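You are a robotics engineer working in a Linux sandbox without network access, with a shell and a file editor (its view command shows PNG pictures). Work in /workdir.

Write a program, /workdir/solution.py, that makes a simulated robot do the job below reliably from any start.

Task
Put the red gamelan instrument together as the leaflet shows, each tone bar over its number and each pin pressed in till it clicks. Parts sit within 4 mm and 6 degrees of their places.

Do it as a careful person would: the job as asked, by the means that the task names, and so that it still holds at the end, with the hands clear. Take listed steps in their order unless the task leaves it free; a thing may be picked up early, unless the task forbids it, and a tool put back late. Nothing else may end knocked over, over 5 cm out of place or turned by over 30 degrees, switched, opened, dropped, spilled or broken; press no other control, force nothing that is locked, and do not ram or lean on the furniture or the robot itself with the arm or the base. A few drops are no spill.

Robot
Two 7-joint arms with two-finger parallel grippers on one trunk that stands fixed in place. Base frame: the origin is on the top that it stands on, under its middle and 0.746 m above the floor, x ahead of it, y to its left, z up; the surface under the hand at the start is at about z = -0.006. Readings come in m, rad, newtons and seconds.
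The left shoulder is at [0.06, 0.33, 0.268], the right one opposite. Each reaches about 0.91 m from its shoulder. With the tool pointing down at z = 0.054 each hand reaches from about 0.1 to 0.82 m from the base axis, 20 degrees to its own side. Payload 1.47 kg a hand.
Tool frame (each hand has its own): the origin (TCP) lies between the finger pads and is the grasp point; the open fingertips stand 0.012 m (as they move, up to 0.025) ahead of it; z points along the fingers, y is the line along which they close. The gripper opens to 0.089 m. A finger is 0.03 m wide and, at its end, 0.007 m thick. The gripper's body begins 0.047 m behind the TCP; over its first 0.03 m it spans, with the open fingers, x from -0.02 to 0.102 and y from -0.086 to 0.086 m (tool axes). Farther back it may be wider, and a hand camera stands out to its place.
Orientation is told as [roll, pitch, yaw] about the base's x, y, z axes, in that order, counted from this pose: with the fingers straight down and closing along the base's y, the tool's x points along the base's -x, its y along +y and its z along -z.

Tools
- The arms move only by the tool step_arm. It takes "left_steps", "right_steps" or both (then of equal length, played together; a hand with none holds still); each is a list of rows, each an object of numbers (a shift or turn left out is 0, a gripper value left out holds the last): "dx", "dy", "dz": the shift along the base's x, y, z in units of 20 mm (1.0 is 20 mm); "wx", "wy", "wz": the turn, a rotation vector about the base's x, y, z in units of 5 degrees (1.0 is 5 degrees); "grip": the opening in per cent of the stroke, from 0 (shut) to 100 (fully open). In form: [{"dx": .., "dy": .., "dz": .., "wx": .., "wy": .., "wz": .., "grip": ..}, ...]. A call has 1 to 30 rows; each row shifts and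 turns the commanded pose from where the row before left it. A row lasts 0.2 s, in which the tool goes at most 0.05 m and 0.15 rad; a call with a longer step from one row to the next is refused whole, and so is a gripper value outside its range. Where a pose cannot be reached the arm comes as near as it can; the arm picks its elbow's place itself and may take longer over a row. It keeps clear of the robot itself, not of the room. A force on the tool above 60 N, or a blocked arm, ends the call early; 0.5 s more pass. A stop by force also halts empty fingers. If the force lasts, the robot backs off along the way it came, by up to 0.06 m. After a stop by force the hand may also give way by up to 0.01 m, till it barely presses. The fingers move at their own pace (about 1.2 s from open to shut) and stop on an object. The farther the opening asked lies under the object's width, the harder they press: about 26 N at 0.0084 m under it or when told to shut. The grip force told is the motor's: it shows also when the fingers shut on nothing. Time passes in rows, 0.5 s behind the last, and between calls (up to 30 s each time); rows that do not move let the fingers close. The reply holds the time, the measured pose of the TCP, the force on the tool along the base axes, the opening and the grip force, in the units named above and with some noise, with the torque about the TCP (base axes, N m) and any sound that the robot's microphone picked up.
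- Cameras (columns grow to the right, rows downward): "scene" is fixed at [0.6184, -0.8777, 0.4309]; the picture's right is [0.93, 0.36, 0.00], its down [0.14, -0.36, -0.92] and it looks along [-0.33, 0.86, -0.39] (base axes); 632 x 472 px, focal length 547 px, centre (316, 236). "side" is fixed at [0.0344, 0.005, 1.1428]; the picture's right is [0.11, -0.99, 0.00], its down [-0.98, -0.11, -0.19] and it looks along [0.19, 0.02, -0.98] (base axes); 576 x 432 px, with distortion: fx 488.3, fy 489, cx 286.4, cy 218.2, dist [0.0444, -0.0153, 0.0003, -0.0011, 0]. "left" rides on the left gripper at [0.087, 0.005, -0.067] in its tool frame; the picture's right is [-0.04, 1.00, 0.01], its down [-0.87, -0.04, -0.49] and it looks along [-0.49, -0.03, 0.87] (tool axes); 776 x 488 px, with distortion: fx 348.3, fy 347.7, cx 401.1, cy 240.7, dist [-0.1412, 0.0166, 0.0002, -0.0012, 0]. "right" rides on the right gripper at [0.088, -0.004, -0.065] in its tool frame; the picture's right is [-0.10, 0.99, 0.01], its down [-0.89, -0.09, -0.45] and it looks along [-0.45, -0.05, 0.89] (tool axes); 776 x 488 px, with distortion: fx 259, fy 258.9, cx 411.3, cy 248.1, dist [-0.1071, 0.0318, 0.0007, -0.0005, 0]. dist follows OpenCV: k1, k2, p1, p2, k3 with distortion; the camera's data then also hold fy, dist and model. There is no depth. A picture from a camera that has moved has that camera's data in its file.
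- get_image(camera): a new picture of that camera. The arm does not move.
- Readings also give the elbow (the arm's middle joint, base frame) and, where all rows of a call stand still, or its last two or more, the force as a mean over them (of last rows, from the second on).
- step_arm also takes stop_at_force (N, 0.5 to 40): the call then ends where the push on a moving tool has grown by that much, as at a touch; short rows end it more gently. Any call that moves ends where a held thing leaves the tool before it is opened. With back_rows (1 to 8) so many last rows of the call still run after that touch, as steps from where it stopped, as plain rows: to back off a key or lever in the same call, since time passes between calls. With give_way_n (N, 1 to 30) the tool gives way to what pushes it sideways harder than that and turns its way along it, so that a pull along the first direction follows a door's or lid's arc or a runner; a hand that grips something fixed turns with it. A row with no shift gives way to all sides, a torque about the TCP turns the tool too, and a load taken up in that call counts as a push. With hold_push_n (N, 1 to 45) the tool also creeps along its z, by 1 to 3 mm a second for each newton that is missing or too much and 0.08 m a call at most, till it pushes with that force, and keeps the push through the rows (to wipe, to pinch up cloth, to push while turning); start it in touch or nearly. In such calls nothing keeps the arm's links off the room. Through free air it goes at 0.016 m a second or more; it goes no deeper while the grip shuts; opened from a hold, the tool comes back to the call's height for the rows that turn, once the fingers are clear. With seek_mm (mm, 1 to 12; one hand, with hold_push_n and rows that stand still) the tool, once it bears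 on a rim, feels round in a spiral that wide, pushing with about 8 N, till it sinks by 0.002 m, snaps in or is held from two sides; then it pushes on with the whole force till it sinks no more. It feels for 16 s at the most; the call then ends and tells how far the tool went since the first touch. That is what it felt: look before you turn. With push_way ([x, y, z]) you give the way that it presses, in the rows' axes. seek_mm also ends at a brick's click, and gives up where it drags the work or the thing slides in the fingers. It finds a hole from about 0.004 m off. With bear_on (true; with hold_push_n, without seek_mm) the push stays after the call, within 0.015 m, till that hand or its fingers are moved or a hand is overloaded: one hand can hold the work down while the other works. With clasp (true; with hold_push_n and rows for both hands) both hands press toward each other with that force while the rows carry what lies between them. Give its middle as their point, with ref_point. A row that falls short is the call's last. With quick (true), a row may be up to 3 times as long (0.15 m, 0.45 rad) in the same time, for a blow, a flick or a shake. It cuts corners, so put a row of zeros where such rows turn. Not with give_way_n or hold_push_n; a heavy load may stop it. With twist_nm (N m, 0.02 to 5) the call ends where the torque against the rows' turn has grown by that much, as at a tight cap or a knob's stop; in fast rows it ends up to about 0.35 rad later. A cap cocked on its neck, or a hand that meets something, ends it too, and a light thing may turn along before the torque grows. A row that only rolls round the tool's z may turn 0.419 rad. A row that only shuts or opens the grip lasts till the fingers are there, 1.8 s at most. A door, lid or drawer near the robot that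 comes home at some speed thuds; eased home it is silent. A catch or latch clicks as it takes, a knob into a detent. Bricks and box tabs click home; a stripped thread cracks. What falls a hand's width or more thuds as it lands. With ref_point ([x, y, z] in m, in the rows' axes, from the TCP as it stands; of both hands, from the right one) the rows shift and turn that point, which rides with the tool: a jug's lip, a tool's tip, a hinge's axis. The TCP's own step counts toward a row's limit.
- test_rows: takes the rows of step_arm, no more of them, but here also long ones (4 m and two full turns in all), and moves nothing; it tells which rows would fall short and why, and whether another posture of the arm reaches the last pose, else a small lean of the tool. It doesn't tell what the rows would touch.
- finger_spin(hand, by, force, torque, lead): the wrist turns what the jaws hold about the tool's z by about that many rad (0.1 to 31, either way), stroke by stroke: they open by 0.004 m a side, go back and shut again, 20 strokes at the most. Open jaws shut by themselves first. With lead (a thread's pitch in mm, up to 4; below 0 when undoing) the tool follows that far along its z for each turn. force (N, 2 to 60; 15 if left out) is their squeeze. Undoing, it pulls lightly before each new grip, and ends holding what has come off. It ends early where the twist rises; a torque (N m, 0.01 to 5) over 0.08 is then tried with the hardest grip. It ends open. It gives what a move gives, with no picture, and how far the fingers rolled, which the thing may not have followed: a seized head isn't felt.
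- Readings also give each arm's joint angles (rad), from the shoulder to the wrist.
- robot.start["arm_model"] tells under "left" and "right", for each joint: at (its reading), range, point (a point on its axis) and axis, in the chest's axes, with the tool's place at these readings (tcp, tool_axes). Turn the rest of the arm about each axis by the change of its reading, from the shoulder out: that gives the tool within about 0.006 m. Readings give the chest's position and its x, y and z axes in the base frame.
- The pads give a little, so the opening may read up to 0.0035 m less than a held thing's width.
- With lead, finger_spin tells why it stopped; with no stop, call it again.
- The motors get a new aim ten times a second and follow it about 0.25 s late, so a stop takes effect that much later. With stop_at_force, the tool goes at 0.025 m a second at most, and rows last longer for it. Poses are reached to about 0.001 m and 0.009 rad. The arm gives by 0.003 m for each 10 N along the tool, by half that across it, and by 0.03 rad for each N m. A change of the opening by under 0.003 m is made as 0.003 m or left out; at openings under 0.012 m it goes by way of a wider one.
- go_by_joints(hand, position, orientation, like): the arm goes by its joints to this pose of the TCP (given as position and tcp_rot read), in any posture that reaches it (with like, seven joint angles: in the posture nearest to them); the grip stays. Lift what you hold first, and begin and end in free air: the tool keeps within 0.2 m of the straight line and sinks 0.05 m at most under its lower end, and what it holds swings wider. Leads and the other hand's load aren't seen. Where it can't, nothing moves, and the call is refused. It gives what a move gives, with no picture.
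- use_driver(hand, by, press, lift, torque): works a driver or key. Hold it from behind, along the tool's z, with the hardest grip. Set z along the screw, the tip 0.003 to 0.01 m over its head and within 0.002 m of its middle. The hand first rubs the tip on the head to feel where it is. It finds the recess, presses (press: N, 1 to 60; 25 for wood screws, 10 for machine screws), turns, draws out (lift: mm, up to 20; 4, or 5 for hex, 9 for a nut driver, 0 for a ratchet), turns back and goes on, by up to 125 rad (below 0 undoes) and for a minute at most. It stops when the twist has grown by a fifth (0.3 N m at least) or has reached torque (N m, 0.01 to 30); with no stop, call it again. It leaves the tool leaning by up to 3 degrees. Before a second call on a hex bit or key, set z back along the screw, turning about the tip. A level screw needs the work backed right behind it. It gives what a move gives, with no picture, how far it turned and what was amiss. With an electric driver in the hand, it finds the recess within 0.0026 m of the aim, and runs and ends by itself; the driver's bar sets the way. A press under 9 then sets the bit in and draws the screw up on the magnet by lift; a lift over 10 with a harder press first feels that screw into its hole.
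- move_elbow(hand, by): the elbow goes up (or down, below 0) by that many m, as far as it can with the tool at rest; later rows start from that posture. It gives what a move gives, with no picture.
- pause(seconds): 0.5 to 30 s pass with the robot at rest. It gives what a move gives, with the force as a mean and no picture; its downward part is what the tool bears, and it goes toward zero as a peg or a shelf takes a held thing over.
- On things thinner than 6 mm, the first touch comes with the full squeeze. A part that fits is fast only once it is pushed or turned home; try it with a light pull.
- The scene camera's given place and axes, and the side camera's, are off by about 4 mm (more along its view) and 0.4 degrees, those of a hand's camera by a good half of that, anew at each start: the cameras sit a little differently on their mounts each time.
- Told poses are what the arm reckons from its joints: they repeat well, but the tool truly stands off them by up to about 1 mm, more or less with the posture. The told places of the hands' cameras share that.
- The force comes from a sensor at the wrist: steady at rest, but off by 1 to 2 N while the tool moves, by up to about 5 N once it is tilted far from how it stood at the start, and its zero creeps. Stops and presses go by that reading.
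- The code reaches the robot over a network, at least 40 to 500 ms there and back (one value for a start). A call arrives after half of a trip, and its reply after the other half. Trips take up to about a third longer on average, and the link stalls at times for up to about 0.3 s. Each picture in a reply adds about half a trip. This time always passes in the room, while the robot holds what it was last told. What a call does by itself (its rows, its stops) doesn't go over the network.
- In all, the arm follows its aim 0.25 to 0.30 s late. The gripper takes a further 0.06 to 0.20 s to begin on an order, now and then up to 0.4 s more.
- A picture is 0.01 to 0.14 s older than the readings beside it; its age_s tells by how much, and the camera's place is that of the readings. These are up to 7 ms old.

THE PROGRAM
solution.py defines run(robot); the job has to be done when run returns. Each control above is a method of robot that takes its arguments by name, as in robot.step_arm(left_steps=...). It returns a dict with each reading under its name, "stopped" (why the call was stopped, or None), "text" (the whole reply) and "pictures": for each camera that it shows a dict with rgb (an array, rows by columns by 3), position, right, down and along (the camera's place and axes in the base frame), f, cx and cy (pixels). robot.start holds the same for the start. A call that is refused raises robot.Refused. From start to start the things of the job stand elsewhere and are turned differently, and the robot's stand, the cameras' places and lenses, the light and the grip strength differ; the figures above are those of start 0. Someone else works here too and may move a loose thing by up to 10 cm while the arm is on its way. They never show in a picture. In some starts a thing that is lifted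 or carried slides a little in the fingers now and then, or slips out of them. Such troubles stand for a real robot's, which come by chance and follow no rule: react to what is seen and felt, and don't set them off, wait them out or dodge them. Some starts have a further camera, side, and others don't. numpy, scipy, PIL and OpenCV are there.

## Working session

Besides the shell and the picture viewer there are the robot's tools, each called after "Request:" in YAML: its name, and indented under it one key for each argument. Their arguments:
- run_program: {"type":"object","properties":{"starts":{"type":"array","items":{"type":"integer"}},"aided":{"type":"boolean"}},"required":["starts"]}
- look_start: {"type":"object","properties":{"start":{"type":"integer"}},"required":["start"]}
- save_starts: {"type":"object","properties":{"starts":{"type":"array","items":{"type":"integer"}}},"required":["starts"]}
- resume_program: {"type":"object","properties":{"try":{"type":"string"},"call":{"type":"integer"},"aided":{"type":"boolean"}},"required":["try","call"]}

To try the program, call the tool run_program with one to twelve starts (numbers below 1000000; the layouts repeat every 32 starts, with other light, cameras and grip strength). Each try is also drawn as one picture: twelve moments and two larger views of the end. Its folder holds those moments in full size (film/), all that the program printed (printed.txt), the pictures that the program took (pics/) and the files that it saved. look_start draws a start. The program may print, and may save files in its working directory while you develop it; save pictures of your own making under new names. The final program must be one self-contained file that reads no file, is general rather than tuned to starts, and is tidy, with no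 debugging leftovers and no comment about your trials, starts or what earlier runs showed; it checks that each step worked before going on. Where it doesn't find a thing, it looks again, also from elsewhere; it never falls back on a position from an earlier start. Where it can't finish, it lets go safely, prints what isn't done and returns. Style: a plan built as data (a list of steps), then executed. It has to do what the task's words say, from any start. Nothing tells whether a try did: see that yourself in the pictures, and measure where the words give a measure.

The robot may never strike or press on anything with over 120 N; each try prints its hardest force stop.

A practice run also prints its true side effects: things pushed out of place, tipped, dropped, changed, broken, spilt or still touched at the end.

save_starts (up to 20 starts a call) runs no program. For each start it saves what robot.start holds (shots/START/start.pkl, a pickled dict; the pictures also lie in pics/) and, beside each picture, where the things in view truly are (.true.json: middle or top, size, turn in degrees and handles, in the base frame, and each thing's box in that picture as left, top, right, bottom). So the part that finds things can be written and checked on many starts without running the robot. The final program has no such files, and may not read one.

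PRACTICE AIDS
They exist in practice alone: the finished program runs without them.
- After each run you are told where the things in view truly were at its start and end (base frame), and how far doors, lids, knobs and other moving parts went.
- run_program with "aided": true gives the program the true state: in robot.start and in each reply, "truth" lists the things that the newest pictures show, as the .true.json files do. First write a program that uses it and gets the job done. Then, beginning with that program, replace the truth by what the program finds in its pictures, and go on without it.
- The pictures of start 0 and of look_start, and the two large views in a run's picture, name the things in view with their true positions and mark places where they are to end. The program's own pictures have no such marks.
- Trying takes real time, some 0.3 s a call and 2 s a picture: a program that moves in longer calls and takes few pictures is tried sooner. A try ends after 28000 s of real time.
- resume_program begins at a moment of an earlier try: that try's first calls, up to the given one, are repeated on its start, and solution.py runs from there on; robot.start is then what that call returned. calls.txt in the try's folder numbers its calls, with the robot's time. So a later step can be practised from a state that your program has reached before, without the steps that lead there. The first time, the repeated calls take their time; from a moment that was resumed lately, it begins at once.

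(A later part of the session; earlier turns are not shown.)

Request:
run_program:
  starts: [129,130,134,140,141,144,147,155]

```text
start 129: the program ran to its end; ended at 2800 s after 1399 calls; force stops 0; side effects: saron pin6 was dropped, not set down; picture: runs/034_start129/film.png
truly, at the start (base frame, m): saron trough middle [0.292, 0.181, 0.032], turned -92.0 degrees; tone bar middle [0.099, 0.526, 0.017], turned -176.0 degrees; tone bar middle [0.247, 0.528, 0.017], turned -4.0 degrees; tone bar middle [0.333, -0.246, 0.017], turned -7.0 degrees; tone bar middle [0.389, -0.262, 0.017], turned -13.0 degrees; tone bar middle [0.332, 0.51, 0.017], turned -11.0 degrees; tone bar middle [0.175, 0.533, 0.017], turned -4.0 degrees; tone bar middle [0.266, -0.246, 0.017], turned 158.0 degrees; end scroll middle [0.496, 0.338, 0.046], turned -114.0 degrees; end scroll middle [0.592, -0.174, 0.013], turned 73.0 degrees; wooden mallet middle [0.505, -0.192, 0.022], turned -88.0 degrees; bar pin middle [0.438, 0.486, 0.001], turned 105.0 degrees; bar pin middle [0.45, 0.124, 0.002], turned -104.0 degrees; bar pin middle [0.586, 0.443, 0.002], turned -157.0 degrees; bar pin middle [0.492, 0.506, 0.002], turned -81.0 degrees; bar pin middle [0.549, 0.041, 0.002], turned -81.0 degrees
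truly, at the end (base frame, m): saron trough middle [0.292, 0.181, 0.032], turned -92.0 degrees; tone bar middle [0.32, 0.347, 0.055], turned -91.0 degrees; tone bar middle [0.32, 0.292, 0.055], turned -91.0 degrees; tone bar middle [0.317, 0.236, 0.055], turned -91.0 degrees; tone bar middle [0.316, 0.181, 0.055], turned -91.0 degrees; tone bar middle [0.315, 0.125, 0.055], turned -91.0 degrees; tone bar middle [0.314, 0.069, 0.055], turned -92.0 degrees; tone bar middle [0.312, 0.014, 0.055], turned -91.0 degrees; end scroll middle [0.496, 0.338, 0.046], turned -114.0 degrees; end scroll middle [0.592, -0.174, 0.013], turned 73.0 degrees; wooden mallet middle [0.505, -0.192, 0.022], turned -88.0 degrees; bar pin middle [0.272, 0.237, 0.052], turned 100.0 degrees; bar pin middle [0.276, 0.126, 0.052], turned 90.0 degrees; bar pin middle [0.27, 0.293, 0.052], turned -78.0 degrees; bar pin middle [0.277, 0.07, 0.052], turned -77.0 degrees; bar pin middle [0.268, 0.348, 0.052], turned 82.0 degrees
Trying to lay tone bar 3 over its number: the tone bar 3 slipped
Trying to press in the pin of tone bar 3: the pin is no longer where it was
Trying to press in the pin of tone bar 7: the pin slipped
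Trying to press in the pin of tone bar 7: the pin slipped
Trying to press in the pin of tone bar 7: the pin slipped
Trying to press in the pin of tone bar 7: the fingers cannot get at the pin
Trying to press in the pin of tone bar 7: the pin is no longer where it was
Trying to press in the pin of tone bar 7: the fingers cannot get at the pin
Trying to press in the pin of tone bar 7: the fingers cannot get at the pin
halted
real 3673 cpu 730 sim 2800 calls 1399 MB 369

start 130: the program ran to its end; ended at 1722 s after 887 calls; force stops 0; side effects: none; picture: runs/034_start130/film.png
truly, at the start (base frame, m): saron trough middle [0.288, -0.2, 0.033], turned -90.0 degrees; tone bar middle [0.29, -0.572, 0.018], turned 173.0 degrees; tone bar middle [0.36, 0.205, 0.017], turned -2.0 degrees; tone bar middle [0.142, 0.169, 0.017], turned -174.0 degrees; tone bar middle [0.271, 0.205, 0.017], turned 17.0 degrees; tone bar middle [0.367, -0.591, 0.018], turned -2.0 degrees; tone bar middle [0.213, 0.192, 0.017], turned -169.0 degrees; tone bar middle [0.222, -0.561, 0.018], turned 158.0 degrees; end scroll middle [0.537, 0.119, 0.014], turned -29.0 degrees; end scroll middle [0.578, -0.488, 0.014], turned -79.0 degrees; wooden mallet middle [0.45, -0.589, 0.023], turned -98.0 degrees; bar pin middle [0.504, -0.164, 0.001], turned -40.0 degrees; bar pin middle [0.503, -0.226, 0.001], turned 82.0 degrees; bar pin middle [0.515, -0.07, 0.001], turned 104.0 degrees; bar pin middle [0.415, -0.075, 0.001], turned 141.0 degrees; bar pin middle [0.457, -0.34, 0.001], turned 14.0 degrees
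truly, at the end (base frame, m): saron trough middle [0.288, -0.2, 0.033], turned -90.0 degrees; tone bar middle [0.312, -0.025, 0.057], turned -90.0 degrees; tone bar middle [0.312, -0.084, 0.057], turned -90.0 degrees; tone bar middle [0.314, -0.142, 0.057], turned -90.0 degrees; tone bar middle [0.313, -0.2, 0.057], turned -90.0 degrees; tone bar middle [0.314, -0.259, 0.057], turned -90.0 degrees; tone bar middle [0.314, -0.316, 0.057], turned -90.0 degrees; tone bar middle [0.314, -0.373, 0.057], turned -90.0 degrees; end scroll middle [0.314, -0.435, 0.075], turned -90.0 degrees; end scroll middle [0.312, 0.035, 0.075], turned 90.0 degrees; wooden mallet middle [0.205, -0.193, 0.029], turned -90.0 degrees; bar pin middle [0.262, -0.084, 0.054], turned 100.0 degrees; bar pin middle [0.259, -0.026, 0.054], turned 91.0 degrees; bar pin middle [0.266, -0.142, 0.054], turned 91.0 degrees; bar pin middle [0.273, -0.258, 0.055], turned -125.0 degrees; bar pin middle [0.281, -0.373, 0.054], turned 82.0 degrees
Trying to press in the pin of tone bar 6: the fingers did not get hold of the pin
Trying to press in the pin of tone bar 6: the fingers did not get hold of the pin
Trying to press in the pin of tone bar 6: the fingers did not get hold of the pin
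Trying to press in the pin of tone bar 6: the fingers did not get hold of the pin
The instrument is complete.
real 2430 cpu 285 sim 1722 calls 887 MB 363

start 134: the program ran to its end; ended at 1242 s after 672 calls; force stops 0; side effects: none; picture: runs/034_start134/film.png
truly, at the start (base frame, m): saron trough middle [0.261, 0.168, 0.029], turned -84.0 degrees; tone bar middle [0.298, -0.204, 0.018], turned 166.0 degrees; tone bar middle [0.33, 0.518, 0.019], turned 1.0 degrees; tone bar middle [0.201, 0.505, 0.019], turned 3.0 degrees; tone bar middle [0.366, -0.228, 0.018], turned 157.0 degrees; tone bar middle [0.225, -0.166, 0.018], turned 163.0 degrees; tone bar middle [0.394, 0.552, 0.019], turned 178.0 degrees; tone bar middle [0.258, 0.524, 0.019], turned 4.0 degrees; end scroll middle [0.538, 0.457, 0.012], turned 23.0 degrees; end scroll middle [0.622, -0.227, 0.012], turned 85.0 degrees; wooden mallet middle [0.454, -0.173, 0.02], turned -85.0 degrees; bar pin middle [0.51, 0.092, 0.0], turned 15.0 degrees; bar pin middle [0.407, 0.174, 0.0], turned 165.0 degrees; bar pin middle [0.515, -0.026, 0.0], turned -7.0 degrees; bar pin middle [0.526, -0.175, 0.0], turned 146.0 degrees; bar pin middle [0.409, 0.307, 0.0], turned 124.0 degrees
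truly, at the end (base frame, m): saron trough middle [0.261, 0.168, 0.029], turned -84.0 degrees; tone bar middle [0.266, 0.331, 0.052], turned -84.0 degrees; tone bar middle [0.272, 0.278, 0.052], turned -84.0 degrees; tone bar middle [0.278, 0.223, 0.052], turned -84.0 degrees; tone bar middle [0.284, 0.171, 0.052], turned -83.0 degrees; tone bar middle [0.29, 0.116, 0.052], turned -84.0 degrees; tone bar middle [0.296, 0.063, 0.052], turned -84.0 degrees; tone bar middle [0.301, 0.009, 0.052], turned -84.0 degrees; end scroll middle [0.26, 0.387, 0.068], turned 96.0 degrees; end scroll middle [0.307, -0.046, 0.068], turned -84.0 degrees; wooden mallet middle [0.184, 0.166, 0.026], turned -84.0 degrees; bar pin middle [0.234, 0.219, 0.049], turned -71.0 degrees; bar pin middle [0.262, 0.06, 0.049], turned -102.0 degrees; bar pin middle [0.225, 0.272, 0.049], turned -163.0 degrees; bar pin middle [0.216, 0.325, 0.049], turned -84.0 degrees; bar pin middle [0.253, 0.113, 0.05], turned 97.0 degrees
Trying to fit the left scroll: the scroll is no longer where it was
The instrument is complete.
real 1763 cpu 180 sim 1242 calls 672 MB 367

start 140: the program ran to its end; ended at 1632 s after 860 calls; force stops 0; side effects: none; picture: runs/034_start140/film.png
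truly, at the start (base frame, m): saron trough middle [0.269, 0.181, 0.035], turned -87.0 degrees; tone bar middle [0.199, 0.564, 0.022], turned -21.0 degrees; tone bar middle [0.148, 0.586, 0.022], turned 154.0 degrees; tone bar middle [0.278, -0.207, 0.024], turned 178.0 degrees; tone bar middle [0.296, 0.562, 0.022], turned -6.0 degrees; tone bar middle [0.365, -0.202, 0.024], turned -3.0 degrees; tone bar middle [0.397, 0.562, 0.022], turned -33.0 degrees; tone bar middle [0.225, -0.209, 0.024], turned -5.0 degrees; end scroll middle [0.573, 0.498, 0.018], turned -35.0 degrees; end scroll middle [0.567, -0.118, 0.018], turned 114.0 degrees; wooden mallet middle [0.118, -0.112, 0.011], turned -75.0 degrees; bar pin middle [0.485, 0.362, 0.006], turned 5.0 degrees; bar pin middle [0.494, 0.145, 0.006], turned 65.0 degrees; bar pin middle [0.397, 0.05, 0.006], turned 93.0 degrees; bar pin middle [0.396, 0.163, 0.006], turned -92.0 degrees; bar pin middle [0.348, 0.472, 0.006], turned -6.0 degrees
truly, at the end (base frame, m): saron trough middle [0.269, 0.181, 0.035], turned -87.0 degrees; tone bar middle [0.284, 0.345, 0.058], turned -87.0 degrees; tone bar middle [0.286, 0.29, 0.058], turned -87.0 degrees; tone bar middle [0.29, 0.238, 0.058], turned -87.0 degrees; tone bar middle [0.294, 0.183, 0.058], turned -87.0 degrees; tone bar middle [0.296, 0.13, 0.058], turned -87.0 degrees; tone bar middle [0.299, 0.074, 0.058], turned -87.0 degrees; tone bar middle [0.301, 0.02, 0.058], turned -87.0 degrees; end scroll middle [0.305, -0.036, 0.074], turned -87.0 degrees; end scroll middle [0.28, 0.402, 0.074], turned 93.0 degrees; wooden mallet middle [0.192, 0.184, 0.032], turned -87.0 degrees; bar pin middle [0.246, 0.234, 0.056], turned 107.0 degrees; bar pin middle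 [0.24, 0.288, 0.055], turned -75.0 degrees; bar pin middle [0.271, 0.02, 0.055], turned 150.0 degrees; bar pin middle [0.265, 0.073, 0.055], turned 88.0 degrees; bar pin middle [0.258, 0.127, 0.055], turned 25.0 degrees
Trying to lay tone bar 4 over its number: the tone bar 4 slipped
Trying to lay tone bar 5 over its number: the tone bar 5 slipped
Trying to press in the pin of tone bar 4: the pin is no longer where it was
Trying to press in the pin of tone bar 7: the pin slipped
The instrument is complete.
real 2295 cpu 252 sim 1631 calls 860 MB 365

start 141: the program ran to its end; ended at 2801 s after 1537 calls; force stops 0; side effects: none; picture: runs/034_start141/film.png
truly, at the start (base frame, m): saron trough middle [0.287, -0.201, 0.032], turned -95.0 degrees; tone bar middle [0.191, -0.604, 0.017], turned -155.0 degrees; tone bar middle [0.389, 0.182, 0.018], turned 3.0 degrees; tone bar middle [0.451, 0.192, 0.018], turned 5.0 degrees; tone bar middle [0.303, 0.18, 0.018], turned -172.0 degrees; tone bar middle [0.263, -0.556, 0.017], turned -164.0 degrees; tone bar middle [0.236, 0.184, 0.018], turned 15.0 degrees; tone bar middle [0.142, -0.635, 0.017], turned -151.0 degrees; end scroll middle [0.59, 0.114, 0.013], turned 107.0 degrees; end scroll middle [0.44, -0.416, 0.046], turned 96.0 degrees; wooden mallet middle [0.514, -0.565, 0.022], turned -95.0 degrees; bar pin middle [0.497, -0.283, 0.001], turned -34.0 degrees; bar pin middle [0.378, 0.07, 0.001], turned 143.0 degrees; bar pin middle [0.417, -0.134, 0.001], turned -16.0 degrees; bar pin middle [0.089, -0.227, 0.001], turned -125.0 degrees; bar pin middle [0.468, -0.028, 0.001], turned 139.0 degrees
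truly, at the end (base frame, m): saron trough middle [0.287, -0.201, 0.032], turned -95.0 degrees; tone bar middle [0.328, -0.032, 0.055], turned -94.0 degrees; tone bar middle [0.321, -0.089, 0.055], turned -95.0 degrees; tone bar middle [0.316, -0.146, 0.055], turned -95.0 degrees; tone bar middle [0.311, -0.204, 0.055], turned -95.0 degrees; tone bar middle [0.307, -0.26, 0.055], turned -95.0 degrees; tone bar middle [0.302, -0.317, 0.055], turned -94.0 degrees; tone bar middle [0.298, -0.374, 0.055], turned -95.0 degrees; end scroll middle [0.59, 0.114, 0.013], turned 107.0 degrees; end scroll middle [0.44, -0.416, 0.046], turned 96.0 degrees; wooden mallet middle [0.514, -0.565, 0.022], turned -95.0 degrees; bar pin middle [0.273, -0.028, 0.054], turned -178.0 degrees; bar pin middle [0.267, -0.314, 0.053], turned 82.0 degrees; bar pin middle [0.269, -0.199, 0.052], turned 58.0 degrees; bar pin middle [0.201, -0.002, 0.018], turned -13.0 degrees; bar pin middle [0.268, -0.257, 0.052], turned -108.0 degrees
Trying to lay tone bar 5 over its number: the tone bar 5 slipped
Trying to press in the pin of tone bar 1: the pin slipped
Trying to press in the pin of tone bar 1: the right hand was stopped: stopped in row 1 (right hand): the held thing left the tool; the commanded pose is now the measured one
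Trying to press in the pin of tone bar 3: the pin slipped
Trying to press in the pin of tone bar 3: the fingers did not get hold of the pin
Trying to press in the pin of tone bar 6: the pin slipped
Trying to press in the pin of tone bar 7: the fingers cannot get at the pin
Trying to press in the pin of tone bar 7: the fingers did not get hold of the pin
Trying to press in the pin of tone bar 7: the pin is no longer where it was
Trying to press in the pin of tone bar 7: the fingers cannot get at the pin
halted
real 3793 cpu 786 sim 2801 calls 1537 MB 369

start 144: the program ran to its end; ended at 1249 s after 681 calls; force stops 0; side effects: none; picture: runs/034_start144/film.png
truly, at the start (base frame, m): saron trough middle [0.293, -0.16, 0.035], turned -85.0 degrees; tone bar middle [0.381, 0.255, 0.021], turned -3.0 degrees; tone bar middle [0.272, -0.548, 0.02], turned 5.0 degrees; tone bar middle [0.233, 0.266, 0.021], turned 177.0 degrees; tone bar middle [0.317, 0.242, 0.021], turned 171.0 degrees; tone bar middle [0.338, -0.551, 0.02], turned -170.0 degrees; tone bar middle [0.447, 0.233, 0.021], turned -5.0 degrees; tone bar middle [0.209, -0.544, 0.02], turned -179.0 degrees; end scroll middle [0.444, 0.054, 0.05], turned -130.0 degrees; end scroll middle [0.599, -0.497, 0.016], turned 13.0 degrees; wooden mallet middle [0.427, -0.53, 0.025], turned -86.0 degrees; bar pin middle [0.544, 0.224, 0.003], turned 4.0 degrees; bar pin middle [0.514, -0.25, 0.004], turned 69.0 degrees; bar pin middle [0.429, -0.218, 0.004], turned -93.0 degrees; bar pin middle [0.518, -0.165, 0.004], turned -39.0 degrees; bar pin middle [0.124, -0.101, 0.004], turned -48.0 degrees
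truly, at the end (base frame, m): saron trough middle [0.293, -0.16, 0.035], turned -85.0 degrees; tone bar middle [0.303, 0.014, 0.059], turned -85.0 degrees; tone bar middle [0.307, -0.042, 0.059], turned -85.0 degrees; tone bar middle [0.313, -0.099, 0.059], turned -85.0 degrees; tone bar middle [0.318, -0.158, 0.059], turned -85.0 degrees; tone bar middle [0.324, -0.214, 0.059], turned -85.0 degrees; tone bar middle [0.329, -0.273, 0.059], turned -85.0 degrees; tone bar middle [0.333, -0.329, 0.059], turned -85.0 degrees; end scroll middle [0.34, -0.39, 0.076], turned -85.0 degrees; end scroll middle [0.296, 0.075, 0.076], turned 95.0 degrees; wooden mallet middle [0.211, -0.16, 0.031], turned -84.0 degrees; bar pin middle [0.257, -0.048, 0.056], turned -77.0 degrees; bar pin middle [0.266, -0.105, 0.055], turned -80.0 degrees; bar pin middle [0.301, -0.332, 0.057], turned 116.0 degrees; bar pin middle [0.283, -0.218, 0.055], turned 95.0 degrees; bar pin middle [0.292, -0.275, 0.056], turned 94.0 degrees
The instrument is complete.
real 1835 cpu 191 sim 1249 calls 681 MB 369

start 147: the program ran to its end; ended at 1707 s after 864 calls; force stops 1, the hardest at 60 N; side effects: none; picture: runs/034_start147/film.png
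truly, at the start (base frame, m): saron trough middle [0.241, -0.234, 0.027], turned -92.0 degrees; tone bar middle [0.057, -0.588, 0.014], turned -36.0 degrees; tone bar middle [0.155, 0.213, 0.015], turned 171.0 degrees; tone bar middle [0.204, -0.628, 0.014], turned 172.0 degrees; tone bar middle [0.219, 0.179, 0.015], turned -16.0 degrees; tone bar middle [0.129, -0.621, 0.014], turned -16.0 degrees; tone bar middle [0.308, 0.155, 0.015], turned 172.0 degrees; tone bar middle [-0.017, -0.58, 0.014], turned 141.0 degrees; end scroll middle [0.533, 0.05, 0.009], turned -24.0 degrees; end scroll middle [0.396, -0.436, 0.041], turned 110.0 degrees; wooden mallet middle [0.465, -0.63, 0.003], turned -85.0 degrees; bar pin middle [0.371, -0.125, -0.002], turned -3.0 degrees; bar pin middle [0.444, 0.193, -0.002], turned 39.0 degrees; bar pin middle [0.448, -0.185, -0.002], turned 87.0 degrees; bar pin middle [0.078, -0.184, -0.002], turned -158.0 degrees; bar pin middle [0.316, -0.509, -0.002], turned -33.0 degrees
truly, at the end (base frame, m): saron trough middle [0.241, -0.234, 0.027], turned -92.0 degrees; tone bar middle [0.27, -0.072, 0.05], turned -92.0 degrees; tone bar middle [0.269, -0.127, 0.05], turned -92.0 degrees; tone bar middle [0.267, -0.18, 0.05], turned -92.0 degrees; tone bar middle [0.265, -0.234, 0.05], turned -92.0 degrees; tone bar middle [0.263, -0.289, 0.05], turned -92.0 degrees; tone bar middle [0.261, -0.343, 0.05], turned -92.0 degrees; tone bar middle [0.259, -0.396, 0.05], turned -92.0 degrees; end scroll middle [0.258, -0.454, 0.066], turned -92.0 degrees; end scroll middle [0.271, -0.015, 0.066], turned 88.0 degrees; wooden mallet middle [0.164, -0.224, 0.023], turned -92.0 degrees; bar pin middle [0.227, -0.341, 0.047], turned -85.0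 degrees; bar pin middle [0.22, -0.07, 0.047], turned -74.0 degrees; bar pin middle [0.225, -0.287, 0.047], turned -93.0 degrees; bar pin middle [0.221, -0.125, 0.047], turned 66.0 degrees; bar pin middle [0.223, -0.179, 0.047], turned -91.0 degrees
Trying to lay tone bar 7 over its number: the tone bar 7 cannot be fitted as it is held
Trying to lay tone bar 7 over its number: the tone bar 7 cannot be fitted as it is held
Trying to press in the pin of tone bar 1: the pin is no longer where it was
Trying to press in the pin of tone bar 2: the fingers did not get hold of the pin
The instrument is complete.
real 2413 cpu 286 sim 1707 calls 864 MB 361

start 155: the program ran to its end; ended at 1784 s after 880 calls; force stops 0; side effects: none; picture: runs/034_start155/film.png
truly, at the start (base frame, m): saron trough middle [0.271, -0.192, 0.028], turned -97.0 degrees; tone bar middle [0.133, -0.569, 0.016], turned -33.0 degrees; tone bar middle [0.325, 0.191, 0.015], turned -18.0 degrees; tone bar middle [0.4, 0.185, 0.015], turned -21.0 degrees; tone bar middle [0.201, 0.265, 0.015], turned -41.0 degrees; tone bar middle [0.271, 0.237, 0.015], turned -24.0 degrees; tone bar middle [0.194, -0.588, 0.016], turned -38.0 degrees; tone bar middle [0.076, -0.513, 0.016], turned -59.0 degrees; end scroll middle [0.433, -0.036, 0.042], turned -110.0 degrees; end scroll middle [0.565, -0.511, 0.01], turned -143.0 degrees; wooden mallet middle [0.383, -0.558, 0.018], turned -134.0 degrees; bar pin middle [0.535, -0.116, -0.002], turned 149.0 degrees; bar pin middle [0.526, -0.262, -0.002], turned -169.0 degrees; bar pin middle [0.529, -0.199, -0.002], turned -108.0 degrees; bar pin middle [0.449, 0.123, -0.002], turned 96.0 degrees; bar pin middle [0.518, 0.031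, -0.002], turned 170.0 degrees
truly, at the end (base frame, m): saron trough middle [0.271, -0.192, 0.028], turned -97.0 degrees; tone bar middle [0.315, -0.028, 0.051], turned -97.0 degrees; tone bar middle [0.309, -0.084, 0.051], turned -97.0 degrees; tone bar middle [0.303, -0.14, 0.051], turned -97.0 degrees; tone bar middle [0.297, -0.195, 0.051], turned -97.0 degrees; tone bar middle [0.29, -0.25, 0.051], turned -97.0 degrees; tone bar middle [0.283, -0.307, 0.051], turned -97.0 degrees; tone bar middle [0.276, -0.362, 0.051], turned -97.0 degrees; end scroll middle [0.268, -0.421, 0.069], turned -97.0 degrees; end scroll middle [0.322, 0.03, 0.069], turned 83.0 degrees; wooden mallet middle [0.192, -0.176, 0.024], turned -96.0 degrees; bar pin middle [0.243, -0.359, 0.048], turned -88.0 degrees; bar pin middle [0.253, -0.19, 0.049], turned -71.0 degrees; bar pin middle [0.263, -0.022, 0.048], turned 85.0 degrees; bar pin middle [0.257, -0.134, 0.049], turned -102.0 degrees; bar pin middle [0.26, -0.078, 0.048], turned 73.0 degrees
Trying to press in the pin of tone bar 2: the pin is no longer where it was
Trying to press in the pin of tone bar 4: the fingers did not get hold of the pin
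The instrument is complete.
real 2473 cpu 278 sim 1784 calls 880 MB 363
```

```bash
cd /workdir && for r in 034_start129; do n=$(grep -n 'carry_out.*pin of tone bar 7' runs/$r/log.txt | head -1 | cut -d: -f1); tail -n +$n runs/$r/log.txt | grep -v 'trough_drift\|follow_trough\|make_room.*False\|>> carry_out\|>> pick_up' | awk '!/\]    \. / || /thud|stopped/' | sed 's/stopped: stopped//; s/the commanded pose is now the measured one//; s/  */ /g' | grep -v 'take_stock.*-> (' | cut -c1-150 | head -50; done
```

```text
[536 1073s] take_stock e101 pin 0.07 -> <pin [419.5 -95.1 1.1] 0.85> (2.5s)
[536 1073s] choose e102 <pin [419.5 -95.1 1.1] 0.85> -> Way(1.5 right use 1 c 0.0 w 5 o 17) (1.5s)
[544 1094s] . r st [ 0. 0. 120.2] p [ 422.7 -105.6 168.6] F [0.3 0.3 0.5] w 0.0 in row 5 (right hand): the held thing left the tool; heard: thud
[544 1094s] !! pick_up e103 the pin slipped
[544 1094s] !! carry_out e100 the pin slipped
[550 1101s] take_stock e105 pin 0.07 -> <pin [385.3 -31.9 31.6] 0.35> (1.7s)
[550 1101s] take_stock e106 pin 0.2 -> <pin [ 430.5 -235. -0.7] 0.66> <pin [386.3 78.4 26.5] 0.42> <pin [384.4 49.1 15.6] 0.42> <pin [381.9 -23.9 15.5
[556 1114s] take_stock e107 pin 0.07 -> <pin [ 429.8 -233.9 -0.7] 0.69> (2.4s)
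[556 1114s] choose e108 <pin [ 429.8 -233.9 -0.7] 0.69> -> Way(6.6 right use 2 c 0.8 w 14 o 26) (3.2s)
[564 1139s] >> set_down e110 right
[577 1166s] take_stock e111 pin 0.07 -> <pin [ 138.8 -115.1 -0.7] 0.87> (1.6s)
[577 1166s] choose e112 <pin [ 138.8 -115.1 -0.7] 0.87> -> Way(1.6 right use 1 c 0.0 w 5 o 17) (1.2s)
[585 1188s] >> hand_over e114 right
[586 1190s] . r go p [141. -73.3 176.9] F [0.7 0.2 0.7] w 0.0 (right hand): the held thing left the tool; heard: thud
[586 1190s] !! hand_over e114 the pin slipped
[586 1190s] !! carry_out e104 the pin slipped
[592 1198s] take_stock e117 pin 0.2 -> <pin [224.5 -16.2 -0.7] 0.90> (2.8s)
[598 1212s] take_stock e118 pin 0.07 -> <pin [224. -15.7 -0.7] 0.72> (1.8s)
[598 1212s] choose e119 <pin [224. -15.7 -0.7] 0.72> -> Way(7.3 right use 2 c 1.6 w 48 o 60) (1.8s)
[606 1235s] >> set_down e121 right
[607 1238s] . r go p [291.6 -43.3 171.4] F [ 5.2 -3.7 0.3] w 21.1 (right hand): the held thing left the tool; heard: thud
[607 1238s] !! set_down e121 the pin slipped
[607 1238s] !! carry_out e115 the pin slipped
[620 1258s] take_stock e125 pin 0.07 -> <pin [793.7 -27.1 -0.7] 0.43> <pin [797.4 -54.7 5.7] 0.39> <pin [789.7 -45.1 -0.7] 0.38> (1.5s)
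[626 1269s] take_stock e126 pin 0.07 -> <pin [790.4 -35.1 8.4] 0.43> <pin [797. -56.3 3.9] 0.36> (1.0s)
[639 1292s] take_stock e128 pin 0.07 -> <pin [394.5 293.4 38.8] 0.38> <pin [390.8 226.2 35.2] 0.37> (2.2s)
[677 1353s] take_stock e130 pin -> <pin [ 75.3 390.5 -0.7] 0.46> <pin [ 44.3 396.2 9.6] 0.46> <pin [-25. 322.1 -0.7] 0.45> <pin [399.5 371.1 39.4] 0.4
[684 1386s] take_stock e131 pin 0.07 -> <pin [785.6 -41.1 19.7] 0.39> (0.8s)
[690 1395s] take_stock e132 pin 0.07 -> <pin [ 74.4 388.7 -0.7] 0.50> (2.6s)
[690 1395s] take_stock e133 pin 0.2 -> <pin [ 74.7 388.6 -0.7] 0.48> (3.4s)
[697 1413s] take_stock e134 pin 0.07 -> <pin [398.5 312.1 -0.7] 0.44> (2.2s)
[703 1424s] take_stock e135 pin 0.07 -> <pin [395.3 377. 35.9] 0.50> <pin [399.3 309.3 -0.7] 0.39> (2.5s)
[712 1441s] take_stock e136 pin 0.07 -> <pin [-25.4 -47.7 84.3] 0.43> <pin [-37.6 -29.5 53.2] 0.37> (1.0s)
[744 1491s] take_stock e137 pin -> <pin [383.7 0.2 15.5] 0.48> <pin [383.3 25.8 15.5] 0.48> <pin [403. 272.5 75. ] 0.46> <pin [385.2 83.8 15.5] 0.45> 
[752 1521s] take_stock e138 pin 0.07 -> <pin [398.3 276.6 68.6] 0.37> <pin [390.1 285. 3.2] 0.47> (2.3s)
[752 1521s] choose e139 <pin [390.1 285. 3.2] 0.47> -> Way(1000.0 None ) (3.0s)
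[752 1521s] !! carry_out e122 the fingers cannot get at the pin
[764 1545s] take_stock e143 pin 0.07 -> <pin [388.9 247. 15.5] 0.39> (2.1s)
[770 1555s] take_stock e144 pin 0.07 -> <pin [385.2 70.8 12.8] 0.44> <pin [386.5 111.8 15.9] 0.41> <pin [386.7 124.9 21.6] 0.39> <pin [386.8 86.7 15.5
[779 1573s] take_stock e145 pin 0.07 -> <pin [792.3 -43.8 -0.7] 0.36> (0.7s)
[785 1581s] take_stock e146 pin 0.07 -> <pin [389.6 246.5 18.3] 0.45> <pin [389. 193.5 17.4] 0.44> <pin [391.2 285.9 4.6] 0.40> (2.4s)
[827 1650s] take_stock e148 pin -> <pin [-14.2 345.2 30.2] 0.42> <pin [ 48.7 -269.4 -0.7] 0.42> <pin [ 22.4 384.1 11.9] 0.37> <pin [ 70.5 390.3 -0.7] 
[834 1677s] take_stock e149 pin 0.07 -> <pin [-41.7 -26.9 8.8] 0.36> (1.6s)
[836 1681s] REFUSED go_by_joints right [1.44, -0.95, -0.0, 2.68, 0.28, 1.29, -2.41] [1.34, 0.31, 0.0, 1.65, 0.39, 1.73, -1.86] it found no way there; 
[846 1692s] take_stock e150 pin 0.07 -> <pin [-19.8 45.1 65.8] 0.39> (1.2s)
[853 1703s] take_stock e151 pin 0.07 -> <pin [-44.9 1. 13.2] 0.44> <pin [-22.6 45. 64.2] 0.36> (1.1s)
[890 1766s] take_stock e152 pin -> <pin [ 66.2 390. -0.7] 0.43> <pin [539.1 -61.6 45.4] 0.40> <pin [117.6 391.2 -0.7] 0.38> <pin [-10.9 56.2 21.7] 0.3
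[904 1810s] take_stock e154 pin 0.07 -> <pin [-32.9 36.7 -0.7] 0.36> (1.4s)
[940 1866s] take_stock e155 pin -> <pin [ 45.9 390.1 -0.7] 0.50> <pin [387.7 110. 22.7] 0.47> <pin [385.6 83.7 18.7] 0.45> <pin [389.3 141.6 31.9] 0.4
[946 1896s] take_stock e156 pin 0.07 -> <pin [ 51.6 389.3 -0.7] 0.36> (1.6s)
```

```bash
cd /workdir && awk -F'[][ ]' '$2>=599 && $2<=608' runs/034_start129/log.txt | cut -c1-170; sed -n '/^class Pin/,/^class Scroll/p' src/40_kinds.py | grep -n 'pinches\|SHIFT' | cut -c1-190; for r in 034_start141; do grep -v 'trough_drift\|follow_trough\|make_room.*False\|>> pick_up' runs/$r/log.txt | awk '/thud|stopped:/ || /!! carry_out/ || /choose.*pin/' | sed 's/stopped: stopped//; s/the commanded pose is now the measured one//; s/  */ /g' | cut -c1-130 | head -50; done
```

```text
[599 1218s]    . r go  p [215.4 -15.5 170.7] F [0.6 0.2 0.2] w 0.0
[600 1220s]    . r st [0 0 0] p [215.3 -15.5 170.6] F [0.5 0.3 0.3] w 60.1
[601 1225s]    . r st [  -0.8    0.6 -104.1] stop_at_f=6.0 p [215.1 -15.6  65.4] F [0.5 0.2 0.3] w 60.1
[603 1229s]    . r st [ -0.6   0.7 -48.9] stop_at_f=4.0 p [214.1 -14.8  15.6] F [0.4 0.3 0.4] w 60.1
[604 1231s]    . r st [0 0 0] p [214.3 -14.3  17.8] F [ 1.4 -0.7  5.2] w 47.9
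[605 1234s]    . r st [ 0.  0. 30.] stop_at_f=40 p [213.4 -13.7  46.3] F [0.5 0.2 0.2] w 47.5
[606 1235s]    . r st [  0.   0. 124.] p [213.9 -14.4 170.5] F [0.5 0.5 0.2] w 47.5
[606 1235s] >> set_down e121 right
[607 1238s]    . r go  p [291.6 -43.3 171.4] F [ 5.2 -3.7  0.3] w 21.1 stopped: stopped (right hand): the held thing left the tool; the commanded pose is now the measured
[607 1238s] !! set_down e121 the pin slipped
[607 1238s] !! carry_out e115 the pin slipped
[608 1239s]    . r st [0 0 0] p [286.5 -39.8 171.1] F [0.8 0.2 0.2] w 0.0
[608 1239s] >> carry_out e122 press in the pin of tone bar 7
24:        endwise = self.pinches(SHIFT, y=[-17], depth=(6, 4.5, 3), roll=rolls, yaw=(90, 82, 98, 75, 105), slide=slides, toll=1)
27:            *(self.pinches(FIT, y=[0], depth=[5.5 - abs(tilt) / 30], roll=range(0, 180, 15), tilt=[tilt - 90],
29:            self.pinches(PASS, y=(-28, -33, -39, -44), depth=(6.5, 4.5, 3), roll=(0, -10, 10, -20, 20, -30, 30), tilt=(0, -12, 12, 25)),
30:            *(self.pinches(use, y=(-35, -40), depth=np.array([6, 4.5]) / np.cos(tilt * DEGREE), yaw=yaws, tilt=[tilt], slide=[15.5], toll=2)
31:              for tilt in (35, 44) for use, yaws in ((PASS, [0]), (SHIFT, (20, -20, 40, -40)))),
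32:            self.pinches(PASS, y=[-36], depth=(12, 6), roll=range(0, 360, 30), tilt=(45, 65, 90), toll=1),
33:            self.pinches(SHIFT, y=[-2], depth=(6, 4, 2.5), roll=rolls[:3], tilt=(0, -15, 15, -30, 30, -42, 42, -60), slide=slides),
34:            self.pinches(SHIFT, y=[-8], depth=(6, 4, 2.5), roll=rolls[:5], yaw=(20, -20, 45, -45), slide=slides, toll=0.3),
[150 282s] . r st [ 0. 0. 30.] stop_at_f=40 p [ 263.8 -554.8 62.5] F [ 0.3 -0.1 -0.4] w 6.8 in row 6 (right hand): the held thing 
[150 282s] !! carry_out e33 the tone bar 5 slipped
[233 431s] choose e60 <pin [ 496.4 -283.9 1.2] 0.88> -> Way(1.5 right use 1 c 0.1 w 5 o 17) (0.8s)
[240 449s] !! carry_out e58 the pin slipped
[241 450s] . r st [ 0. 0. 126.4] p [ 505.6 -269.9 49.4] F [-0.1 0.3 -0.9] w 0.0 in row 1 (right hand): the held thing left the too
[248 456s] choose e64 <pin [ 500.6 -211.9 1.2] 0.68> -> Way(10.1 right use 2 c 1.8 w 49 o 55) (3.4s)
[269 505s] choose e68 <pin [147.7 30. 1.2] 0.91> -> Way(1.4 left use 1 c 0.0 w 5 o 17) (1.2s)
[312 583s] choose e74 <pin [ 511.3 -173.7 1.2] 0.89> -> Way(1.4 left use 1 c 0.0 w 5 o 17) (1.9s)
[362 669s] choose e80 <pin [467.9 -29.4 1.2] 0.89> -> Way(6.6 left use 2 c 0.0 w 15 o 27) (3.9s)
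[362 669s] choose e81 <pin [417.6 -47.5 1.2] 0.59> -> Way(6.1 left use 1 c 1.4 w 5 o 12) (4.7s)
[374 702s] . r st [0 0 0] p [ 215.7 -485.6 560. ] F [-0.2 1.1 -0.5] w 26.6 in row 1 (left hand): the held thing left the tool; hea
[374 702s] !! carry_out e78 the pin slipped
[381 712s] choose e86 <pin [ 416.9 -135.4 1.2] 0.87> -> Way(9.0 left use 2 c 1.0 w 49 o 61) (3.7s)
[390 741s] !! carry_out e84 the fingers did not get hold of the pin
[398 753s] choose e90 <pin [ 417. -135.7 1.2] 0.88> -> Way(12.8 left use 2 c 1.4 w 50 o 62) (3.2s)
[417 796s] choose e93 <pin [ 416.6 -135.5 1.2] 0.88> -> Way(13.9 left use 2 c 2.0 w 14 o 20) (4.3s)
[417 796s] choose e94 <pin [ 441.8 -119.7 1.2] 0.83> -> Way(7.2 left use 2 c 0.7 w 37 o 49) (6.0s)
[441 858s] choose e98 <pin [185.2 24.2 1.2] 0.89> -> Way(1.3 left use 1 c 0.0 w 5 o 17) (1.7s)
[486 937s] choose e104 <pin [ 417.9 -137.8 1.2] 0.80> -> Way(4.9 right use 1 c 1.0 w 5 o 12) (2.2s)
[542 1034s] choose e112 <pin [467.2 -28.7 1.2] 0.86> -> Way(6.5 left use 2 c 0.0 w 15 o 27) (2.6s)
[566 1089s] choose e116 <pin [172.9 55.7 1.2] 0.88> -> Way(1.6 left use 1 c 0.0 w 5 o 17) (1.5s)
[611 1172s] choose e122 <pin [ 88.2 -227.1 1.2] 0.91> -> Way(7.8 left use 2 c 0.9 w 15 o 27) (1.7s)
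[624 1206s] . l st [ -0.1 0. -141.3] stop_at_f=6.0 p [180.4 -0.9 50.2] F [-0.3 0.1 2.1] w 0.0 in row 27 (left hand): the held thin
[624 1206s] !! carry_out e120 the pin slipped
[640 1234s] choose e129 <pin [376.4 70.5 1.2] 0.92> -> Way(2.3 right use 1 c 0.1 w 5 o 17) (1.8s)
[880 1648s] choose e145 <pin [104.8 373.2 3.5] 0.52> -> Way(1000.0 None ) (1.4s)
[880 1648s] !! carry_out e133 the fingers cannot get at the pin
[1081 2016s] choose e161 <pin [-19.8 -48.4 85.3] 0.36> -> Way(3.0 left use 1 c 0.3 w 5 o 17) (2.4s)
[1090 2039s] !! carry_out e147 the fingers did not get hold of the pin
[1288 2380s] choose e177 <pin [-30.1 39.1 94.6] 0.36> -> Way(5.4 right use 0 c 0.5 w 14 o 26) (0.6s)
[1294 2392s] !! carry_out e163 the pin is no longer where it was
[1472 2703s] choose e191 <pin [117. 348.9 1.2] 0.47> -> Way(1000.0 None ) (0.8s)
[1472 2703s] choose e192 <pin [ 91.2 383.2 14.4] 0.36> -> Way(1000.0 None ) (1.5s)
[1472 2703s] !! carry_out e179 the fingers cannot get at the pin
```

```bash
cd /workdir && awk -F'[][ ]' '$2>=624 && $2<=640' runs/034_start141/log.txt | grep -v '\]    \. ' | cut -c1-230; cat exp/at.py; sed -n '/    def guesses/,/^class /p' src/40_kinds.py | head -50; sed -n '/^class Pin/,/^class Scroll/p' src/40_kinds.py | grep -v 'self.pinches\|for tilt in'
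```

```text
[624 1206s] !! set_down e124 the pin slipped
[624 1206s] !! carry_out e120 the pin slipped
[625 1208s] >> carry_out e125 press in the pin of tone bar 6
[633 1221s] take_stock e126 pin 0.07 -> <pin [198.5   4.2  15.2] 0.38> <pin [217.8  -3.1   3.3] 0.41> (1.0s)
[633 1221s] take_stock e127 pin 0.2 -> <pin [198.5   4.2  15.2] 0.38> <pin [217.8  -3.1   3.3] 0.41> (2.2s)
[640 1234s] take_stock e128 pin 0.07 -> <pin [376.4  70.5   1.2] 0.92> (1.4s)
[640 1234s] choose e129 <pin [376.4  70.5   1.2] 0.92> -> Way(2.3 right use 1 c 0.1 w 5 o 17) (1.8s)
[640 1234s] >> pick_up e130 <pin [376.4  70.5   1.2] 0.92> Way(2.3 right use 1 c 0.1 w 5 o 17)
# at.py run:e:x,y,z ... : views of a take_stock event round a point, with what is found now
from dev import *
np.set_printoptions(precision=2); ims=[]
for a in sys.argv[1:]:
    r,e,p=a.split(':'); cen=np.array(eval(p))*MM; c=ev(r,e); st=c['job'].stock; kind,views=c['args'][:2]; f=st.take_stock(*c['args'])
    print(a,[ (show(p),p.frame[:3,1]) for p in f if norm(p.centre-cen)<0.06])
    V=(views if len(views)<4 else best_views(views,cen[None],3))
    for v in V:
        im=crop(v,over(v,f,4,draw(v,np.zeros((1,2,3)),4)),cen,float(os.environ.get('R',0.05)),4,300); ims.append((255*(im/255)**float(os.environ.get('G',0.7))).astype(np.uint8))
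    while len(ims)%3: ims.append(ims[0]*0)
mont(ims,'v/a.png',3)
    def guesses(self, views, table_z, wanted):
        """For each spot, the poses that suit its own picture best, at each height that it may have."""
        heights = table_z + self.scale * np.array(self.heights)
        for view, (paint, size, rests) in itertools.product(views, self.clues):
            for spot in spots(view, paint, size, heights[0], wanted):
                frames = shifted(rests, spot)
                scores = self.rough.match([view], frames, self.slack)
                if scores.max() > 0.6 * self.enough:
                    ways = (heights - heights[0])[:, None] * (view.eye - spot) / (view.eye - spot)[2]
                    yield shifted(top_few(frames, scores, 4)[:, None], ways).reshape(-1, 4, 4)

    def find(self, views, table_z, wanted, tries, others=(), again=()):
        """The parts in the wanted region, besides those others; some may have been found again already."""
        leads, found, kept = [], [*others, *again], list(others)
        for frames in self.guesses(views, table_z, wanted):
            near = best_views(views, carry(frames[0], self.shape.middles), self.view_count)
            above = carry(frames, self.shape.middles)[..., 2].min(1) > table_z - 0.005
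            scores = self.rough.match(near, frames, self.slack) * above
            leads.append((scores.max(), top_few(frames, scores, 3), near))
        for _, frames, near in sorted(leads, key=lambda lead: -lead[0]):
            rivals = [part.score for part in found if near and self.same(frames[0], part.frame, near)]
            if near and len(found) < tries + len(others) + len(again) and len(rivals) < 2 and max(rivals, default=0) < 0.65:
                found.append(self.polish(near, frames))
        found = [part.kind.settle(part, table_z) for part in found[len(others):] if part.score > self.enough]
        for part in sorted(found, key=lambda part: -part.score):
            rests = -0.005 < part.points[:, 2].min() - table_z < 0.09
            if rests and part.overlap(kept) < 0.42 and not any(self.same(part.frame, other.frame, part.views) for other in kept):
                kept.append(part)
        return kept[len(others):]

    def settle(self, part, table_z):
        """The part laid level and, if it is about that low, on the table, provided that its pictures agree."""
        upward = np.abs(part.frame[2, :3]) == np.abs(part.frame[2, :3]).max()
        up = part.frame[:3, :3] @ (upward * np.sign(part.frame[2, :3]))
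        frame = pose(turn(unit(np.cross(up, EZ)), np.arccos(min(up[2], 1))), part.centre) @ shifted(part.frame, -part.centre)
        gap = carry(frame, self.points)[:, 2].min() - table_z
        lies = abs(gap) < 0.007
        spread = np.r_[np.where(upward & lies, 1e-5, 0.003), np.where(upward, 0.1, 1e-5)]
        frame, _ = self.shape.fit(part.views, shifted(frame, -gap * lies * EZ), spread)
        score = self.shape.match(part.views, frame, 0.002)
        agrees = score > part.score - (0.1 if lies or up[2] > 0.99 else 0.02)
        return Part(self, frame, max(score, part.score), part.views) if agrees else part

    def seen_near(self, views, frame):
        """Where the views show a part that should have this pose, slid on the level; None if they don't."""
        frames, _ = self.shape.climb(views, np.array([frame] * 3), np.geomspace(0.008, 0.002, 8), LEVEL)
        upward = np.abs(frame[2, :3]) > 0.7
        spread = np.r_[np.where(upward, 0.0003, 0.001), np.where(upward, 0.02, 0.003)]
        fits = [self.shape.fit(views, start, spread, (6, 4, 3, 2)) for start in (frame, *frames)]
        seen, share = max(fits, key=lambda fit: fit[1] + 0.15 * (fit is fits[0]))
class Pin(Kind):
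    """The frame lies in the middle of the head; the shaft points along -y."""
    name = "pin"
    heights = (0.0075, 0.018, 0.03, 0.042, 0.063, 0.075, 0.095)
    slack, enough, sure, apart = 0.003, 0.35, 0.58, 0.009
    spins, shift_cost = pose(turn(EY, around(24))), 5.5
    HEAD = np.array([(2.5, -8), (6, -8), (7.5, -8), (7.5, 4), (6.6, 5.2), (4.5, 8), (0, 8)]) * MM
    SHAFT = np.array([(0.6, -42), (2.5, -37), (2.5, -25), (2.5, -8)]) * MM

    def __init__(self, scale):
        super().__init__(scale)
        dark = 0.9 * self.HEAD
        pieces = [*both_sides(dark[:4], 0.004, BLACK, 0.005, 1.06), *both_sides(dark[3:], 0.006, BLACK, 0.005, 0.95),
                  *both_sides(self.SHAFT[:3], 0.006, STEEL, 0.0025, 0), *both_sides(self.SHAFT[2:], 0.005, STEEL, 0.0025, 0),
                  (outline([(-MM, -0.04), (MM, -0.04)], 1, closed=False), STEEL, 0.003, 0, True)]
        self.shape = self.rough = Shape(pieces, scale, True, 0.3, STEEL, lambda head, up: 0.6 * head ** 3 * (up > 0.97))
        self.knob, self.head = Knob(scale), Head(scale)
        self.points = scale * spun_points(np.concatenate([self.SHAFT, self.HEAD[1:]]), 0.003)
        lying = pose(turn(EZ, around(48)))
        leaning = [pose(turn(EZ, around(count)) @ turn(EX, slope * DEGREE)) for count, slope in ((24, -40), (16, 35), (12, 65), (1, 90), (1, -90))]
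        self.clues = [(BLACK, 0.015, np.concatenate([lying, *leaning])),
                      (GLINT, 0.005, np.concatenate([lying @ pose(at=y * EY) for y in np.arange(0.012, 0.04, 0.005)]))]
        slides, rolls = (0, -5, 5, -10, 10, -13, 13, -17, 17), (0, -14, 14, -26, 26, -38, 38)
        ends = carry(inv(endwise["tool"]), scale * box([0], (self.SHAFT[0, 1], 0), [0]))
        self.grasps = np.concatenate([
            endwise[(np.abs(ends[..., 0]) < FINGER_HALF + np.array([-0.0015, 0.001])).all(1)]])
        self.grasps = self.grasps[(self.grasps["use"] != PASS) | (self.grasps["width"] < 0.008)]

    def find(self, views, table_z, wanted, tries, others=(), again=()):
        standing = [Part(self, knob.frame @ pose(UPRIGHT), knob.score, knob.views) for knob in self.knob.find(views, table_z, wanted, tries, others)]
        pins = standing + super().find(views, table_z, wanted, tries, [*others, *standing], again)
        sure = [*others, *(pin for pin in pins if pin.score > self.sure)]
        for head in self.head.find(views, table_z, wanted, tries, sure):
            grown = self.grown_from(head, table_z)
            rivals = [pin for pin in pins if self.same(pin.frame, head.frame, head.views)]
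            if grown.overlap(sure) < 0.3:
                pins = [pin for pin in pins if pin not in rivals] + [clearest([grown, *rivals])]
        return pins

    def grown_from(self, head, table_z):
        """The likeliest pin with this head and with its tip as low as it can be; a clear head counts in its favour."""
        slope = np.arcsin(np.clip((head.centre[2] - table_z - 0.002) / (-self.SHAFT[0, 1] * self.scale), 0, 1))
        yaws, slopes = combos(around(72), slope - np.array([0, 0.07, 0.14]))
        frames = head.frame @ pose(turn(EZ, yaws) @ turn(EX, slopes))
        frames = top_few(frames, self.shape.match(head.views, frames, self.slack), 8)
        frames, scores = self.shape.climb(head.views, frames, [0.002] * 4, UNTURNED)
        return Part(self, frames[scores.argmax()], (scores.max() + head.score) / 2 + 0.03, head.views, vague=True)

    def shows(self, view, frame):
        return super().shows(view, frame) or (frame[2, 1] > 0.99 and self.knob.shows(view, pose(at=frame[:3, 3])))

    def sits(self, views, seat):
        """A pin need not be pressed home yet."""
        knob = self.knob.polish(views, pose(at=seat[:3, 3] + box([0], [0], (0, 0.007, 0.014))))
        miss = knob.frame[:3, 3] - seat[:3, 3]
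        return knob.score > 0.25 and norm(miss[:2]) < 0.005 and abs(miss[2]) < PIN_ENGAGED * self.scale


class Scroll(Kind):
```

```bash
cd /workdir && ./py exp/at.py 034_start141:126:201,-2,15; sed -n '/^class Knob/,/^class Pin/p' src/40_kinds.py; sed -n '/^class Shape/,/def climb/p' src/25_shape.py
```

```text
034_start141:126:201,-2,15 [('<pin [198.55   4.24  15.24] 0.38>', array([-0.03,  0.27,  0.96])), ('<pin [217.84  -3.07   3.32] 0.41>', array([-0.99,  0.09,  0.05]))]
class Knob(Kind):
    """The head of a pin that stands in a hole, in wood or brass; nothing else of the pin shows then."""
    heights, freedom = (0.042, 0.036, 0.049, 0.078, 0.086, 0.094), UNTURNED
    slack, enough, apart = 0.003, 0.6, 0.009

    def __init__(self, scale):
        super().__init__(scale)
        self.shape = self.rough = Shape([(arc - 0.002 * EZ, KNOB, 0.003, 0.0065, True) for arc in np.split(circle(0.007, 16), 8)], scale)
        self.points, self.clues = self.shape.middles, [(Paint(KNOB.tint), 0.015, pose()[None])]


class Head(Kind):
    """The head of a loose pin whose shaft is hidden or in the dark."""
    heights, freedom = (0.0075, 0.018, 0.03, 0.042, 0.055, 0.075), UNTURNED
    slack, enough, apart = 0.0035, 0.45, 0.009

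    def __init__(self, scale):
        super().__init__(scale)
        self.shape = self.rough = Blob(0.0085, DARK, scale)
        self.points, self.clues = self.shape.middles, [(DARK, 0.015, pose()[None])]

    def polish(self, views, frames):
        frames, scores = self.shape.climb(views, frames, [self.slack] * 5, self.freedom)
        return Part(self, frames[scores.argmax()], scores.max() * (len(views) > 2), views)

    def settle(self, part, table_z):
        return part


class Pin(Kind):
class Shape:
    """How a thing looks: outlines in its xy plane, drawn out along z or, if round, spun about y.

    Each piece is (segments, paint, depth, half, wall): how far the paint reaches inward, half the
    piece's thickness, and whether it is a wall rather than a mark on the two faces. Pieces of the
    sunk paint may be hidden while the thing stands up; trust rates them by the others and by how upright it is.
    """

    def __init__(self, pieces, scale=1.0, is_round=False, lenience=0.05, sunk=None, trust=lambda others, up: 0):
        self.is_round, self.lenience, self.trust = is_round, lenience, trust
        self.sunk = np.array([piece[1] is sunk for piece in pieces])
        self.segments = scale * np.concatenate([piece[0] for piece in pieces])
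        paints, depth, self.wall = (np.array([p[k] for p in pieces for _ in p[0]]) for k in (1, 2, 4))
        half = np.concatenate([np.broadcast_to(p[3], p[0].shape[:2]) for p in pieces])
        self.paint = Paint(*zip(*((p.tint, p.low, p.high, p.middling) for p in paints)))
        self.depth, self.half = scale * depth, scale * half
        self.middles, self.lengths = self.segments.mean(1), norm(self.segments[:, 1] - self.segments[:, 0])
        self.normals = np.cross(self.segments[:, 1] - self.segments[:, 0], EZ)
        joined = norm(self.segments[:, 0] - np.roll(self.segments[:, 1], 1, 0)) < 1e-6
        self.joins = np.arange(len(joined))[:, None] - np.c_[joined, 0 * joined]
        self.centre = (self.middles.min(0) + self.middles.max(0)) / 2
        self.radius = norm(self.middles - self.centre).max()
        self.members = np.repeat(np.eye(len(pieces)), [len(piece[0]) for piece in pieces], 0)
        self.members /= self.members.sum(0)

    def edges(self, frames, eye):
        """The segments that show from the eye."""
        if self.is_round:
            spun = axes(frames[..., :3, 1], eye - frames[..., :3, 3])[..., [1, 2, 0]]
            frames = pose(spun, frames[..., :3, 3])
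        eye = (eye - frames[..., None, :3, 3]) @ frames[..., :3, :3]
        front = np.where(eye[..., 2] >= 0, 1, -1)
        wall_shows = self.wall & (((eye - self.middles) * self.normals).sum(-1) > 0)
        z = self.half * np.where(wall_shows, -front, front)[..., self.joins]
        local = self.segments + z[..., None] * EZ
        local = np.where(front[..., None, None] > 0, local, local[..., ::-1, :])
        return carry(frames, local.reshape(local.shape[:-3] + (-1, 3))).reshape(local.shape)

    def shares(self, views, frames, width):
        """How well the pictures show each piece at each pose, up to 1."""
        total, count = np.zeros(frames.shape[:-2] + (1,)), 0.15
        for view in views:
            segments = self.edges(frames, view.eye)
            ends = view.project(segments)
            middle, along = (ends[..., 0, :] + ends[..., 1, :]) / 2, ends[..., 1, :] - ends[..., 0, :]
            zoom = view.focal[0] / norm(frames[..., None, None, :3, 3] - view.eye)
            outward = unit(along)[..., ::-1] * [-1, 1] * zoom
            inside = pick(view.log, middle - outward * np.minimum(width, self.depth)[:, None])
            contrast = ((inside - pick(view.log, middle + outward * width)) * self.paint.tint).sum(-1)
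            shows = np.maximum(np.tanh(np.where(self.paint.middling, np.abs(contrast), contrast)), -0.2) * self.paint.suits(inside)
            seen = view.sees(segments[..., 0, :], middle) * norm(along) / (zoom[..., 0] * self.lengths)
            total, count = total + (shows * seen) @ self.members, count + seen @ self.members
        return np.maximum(total / count, 0 * self.sunk)

    def match(self, views, frames, width):
        """The same for the whole thing; every piece has to show."""
        shares = self.shares(views, frames, width)
        credit = self.sunk * self.trust(shares[..., ~self.sunk].mean(-1, keepdims=True), frames[..., 2, 1:2])
        return np.exp(np.log(np.maximum(shares, credit) + self.lenience).mean(-1)) - self.lenience

    def climb(self, views, frames, widths, freedom=np.ones(6)):
```

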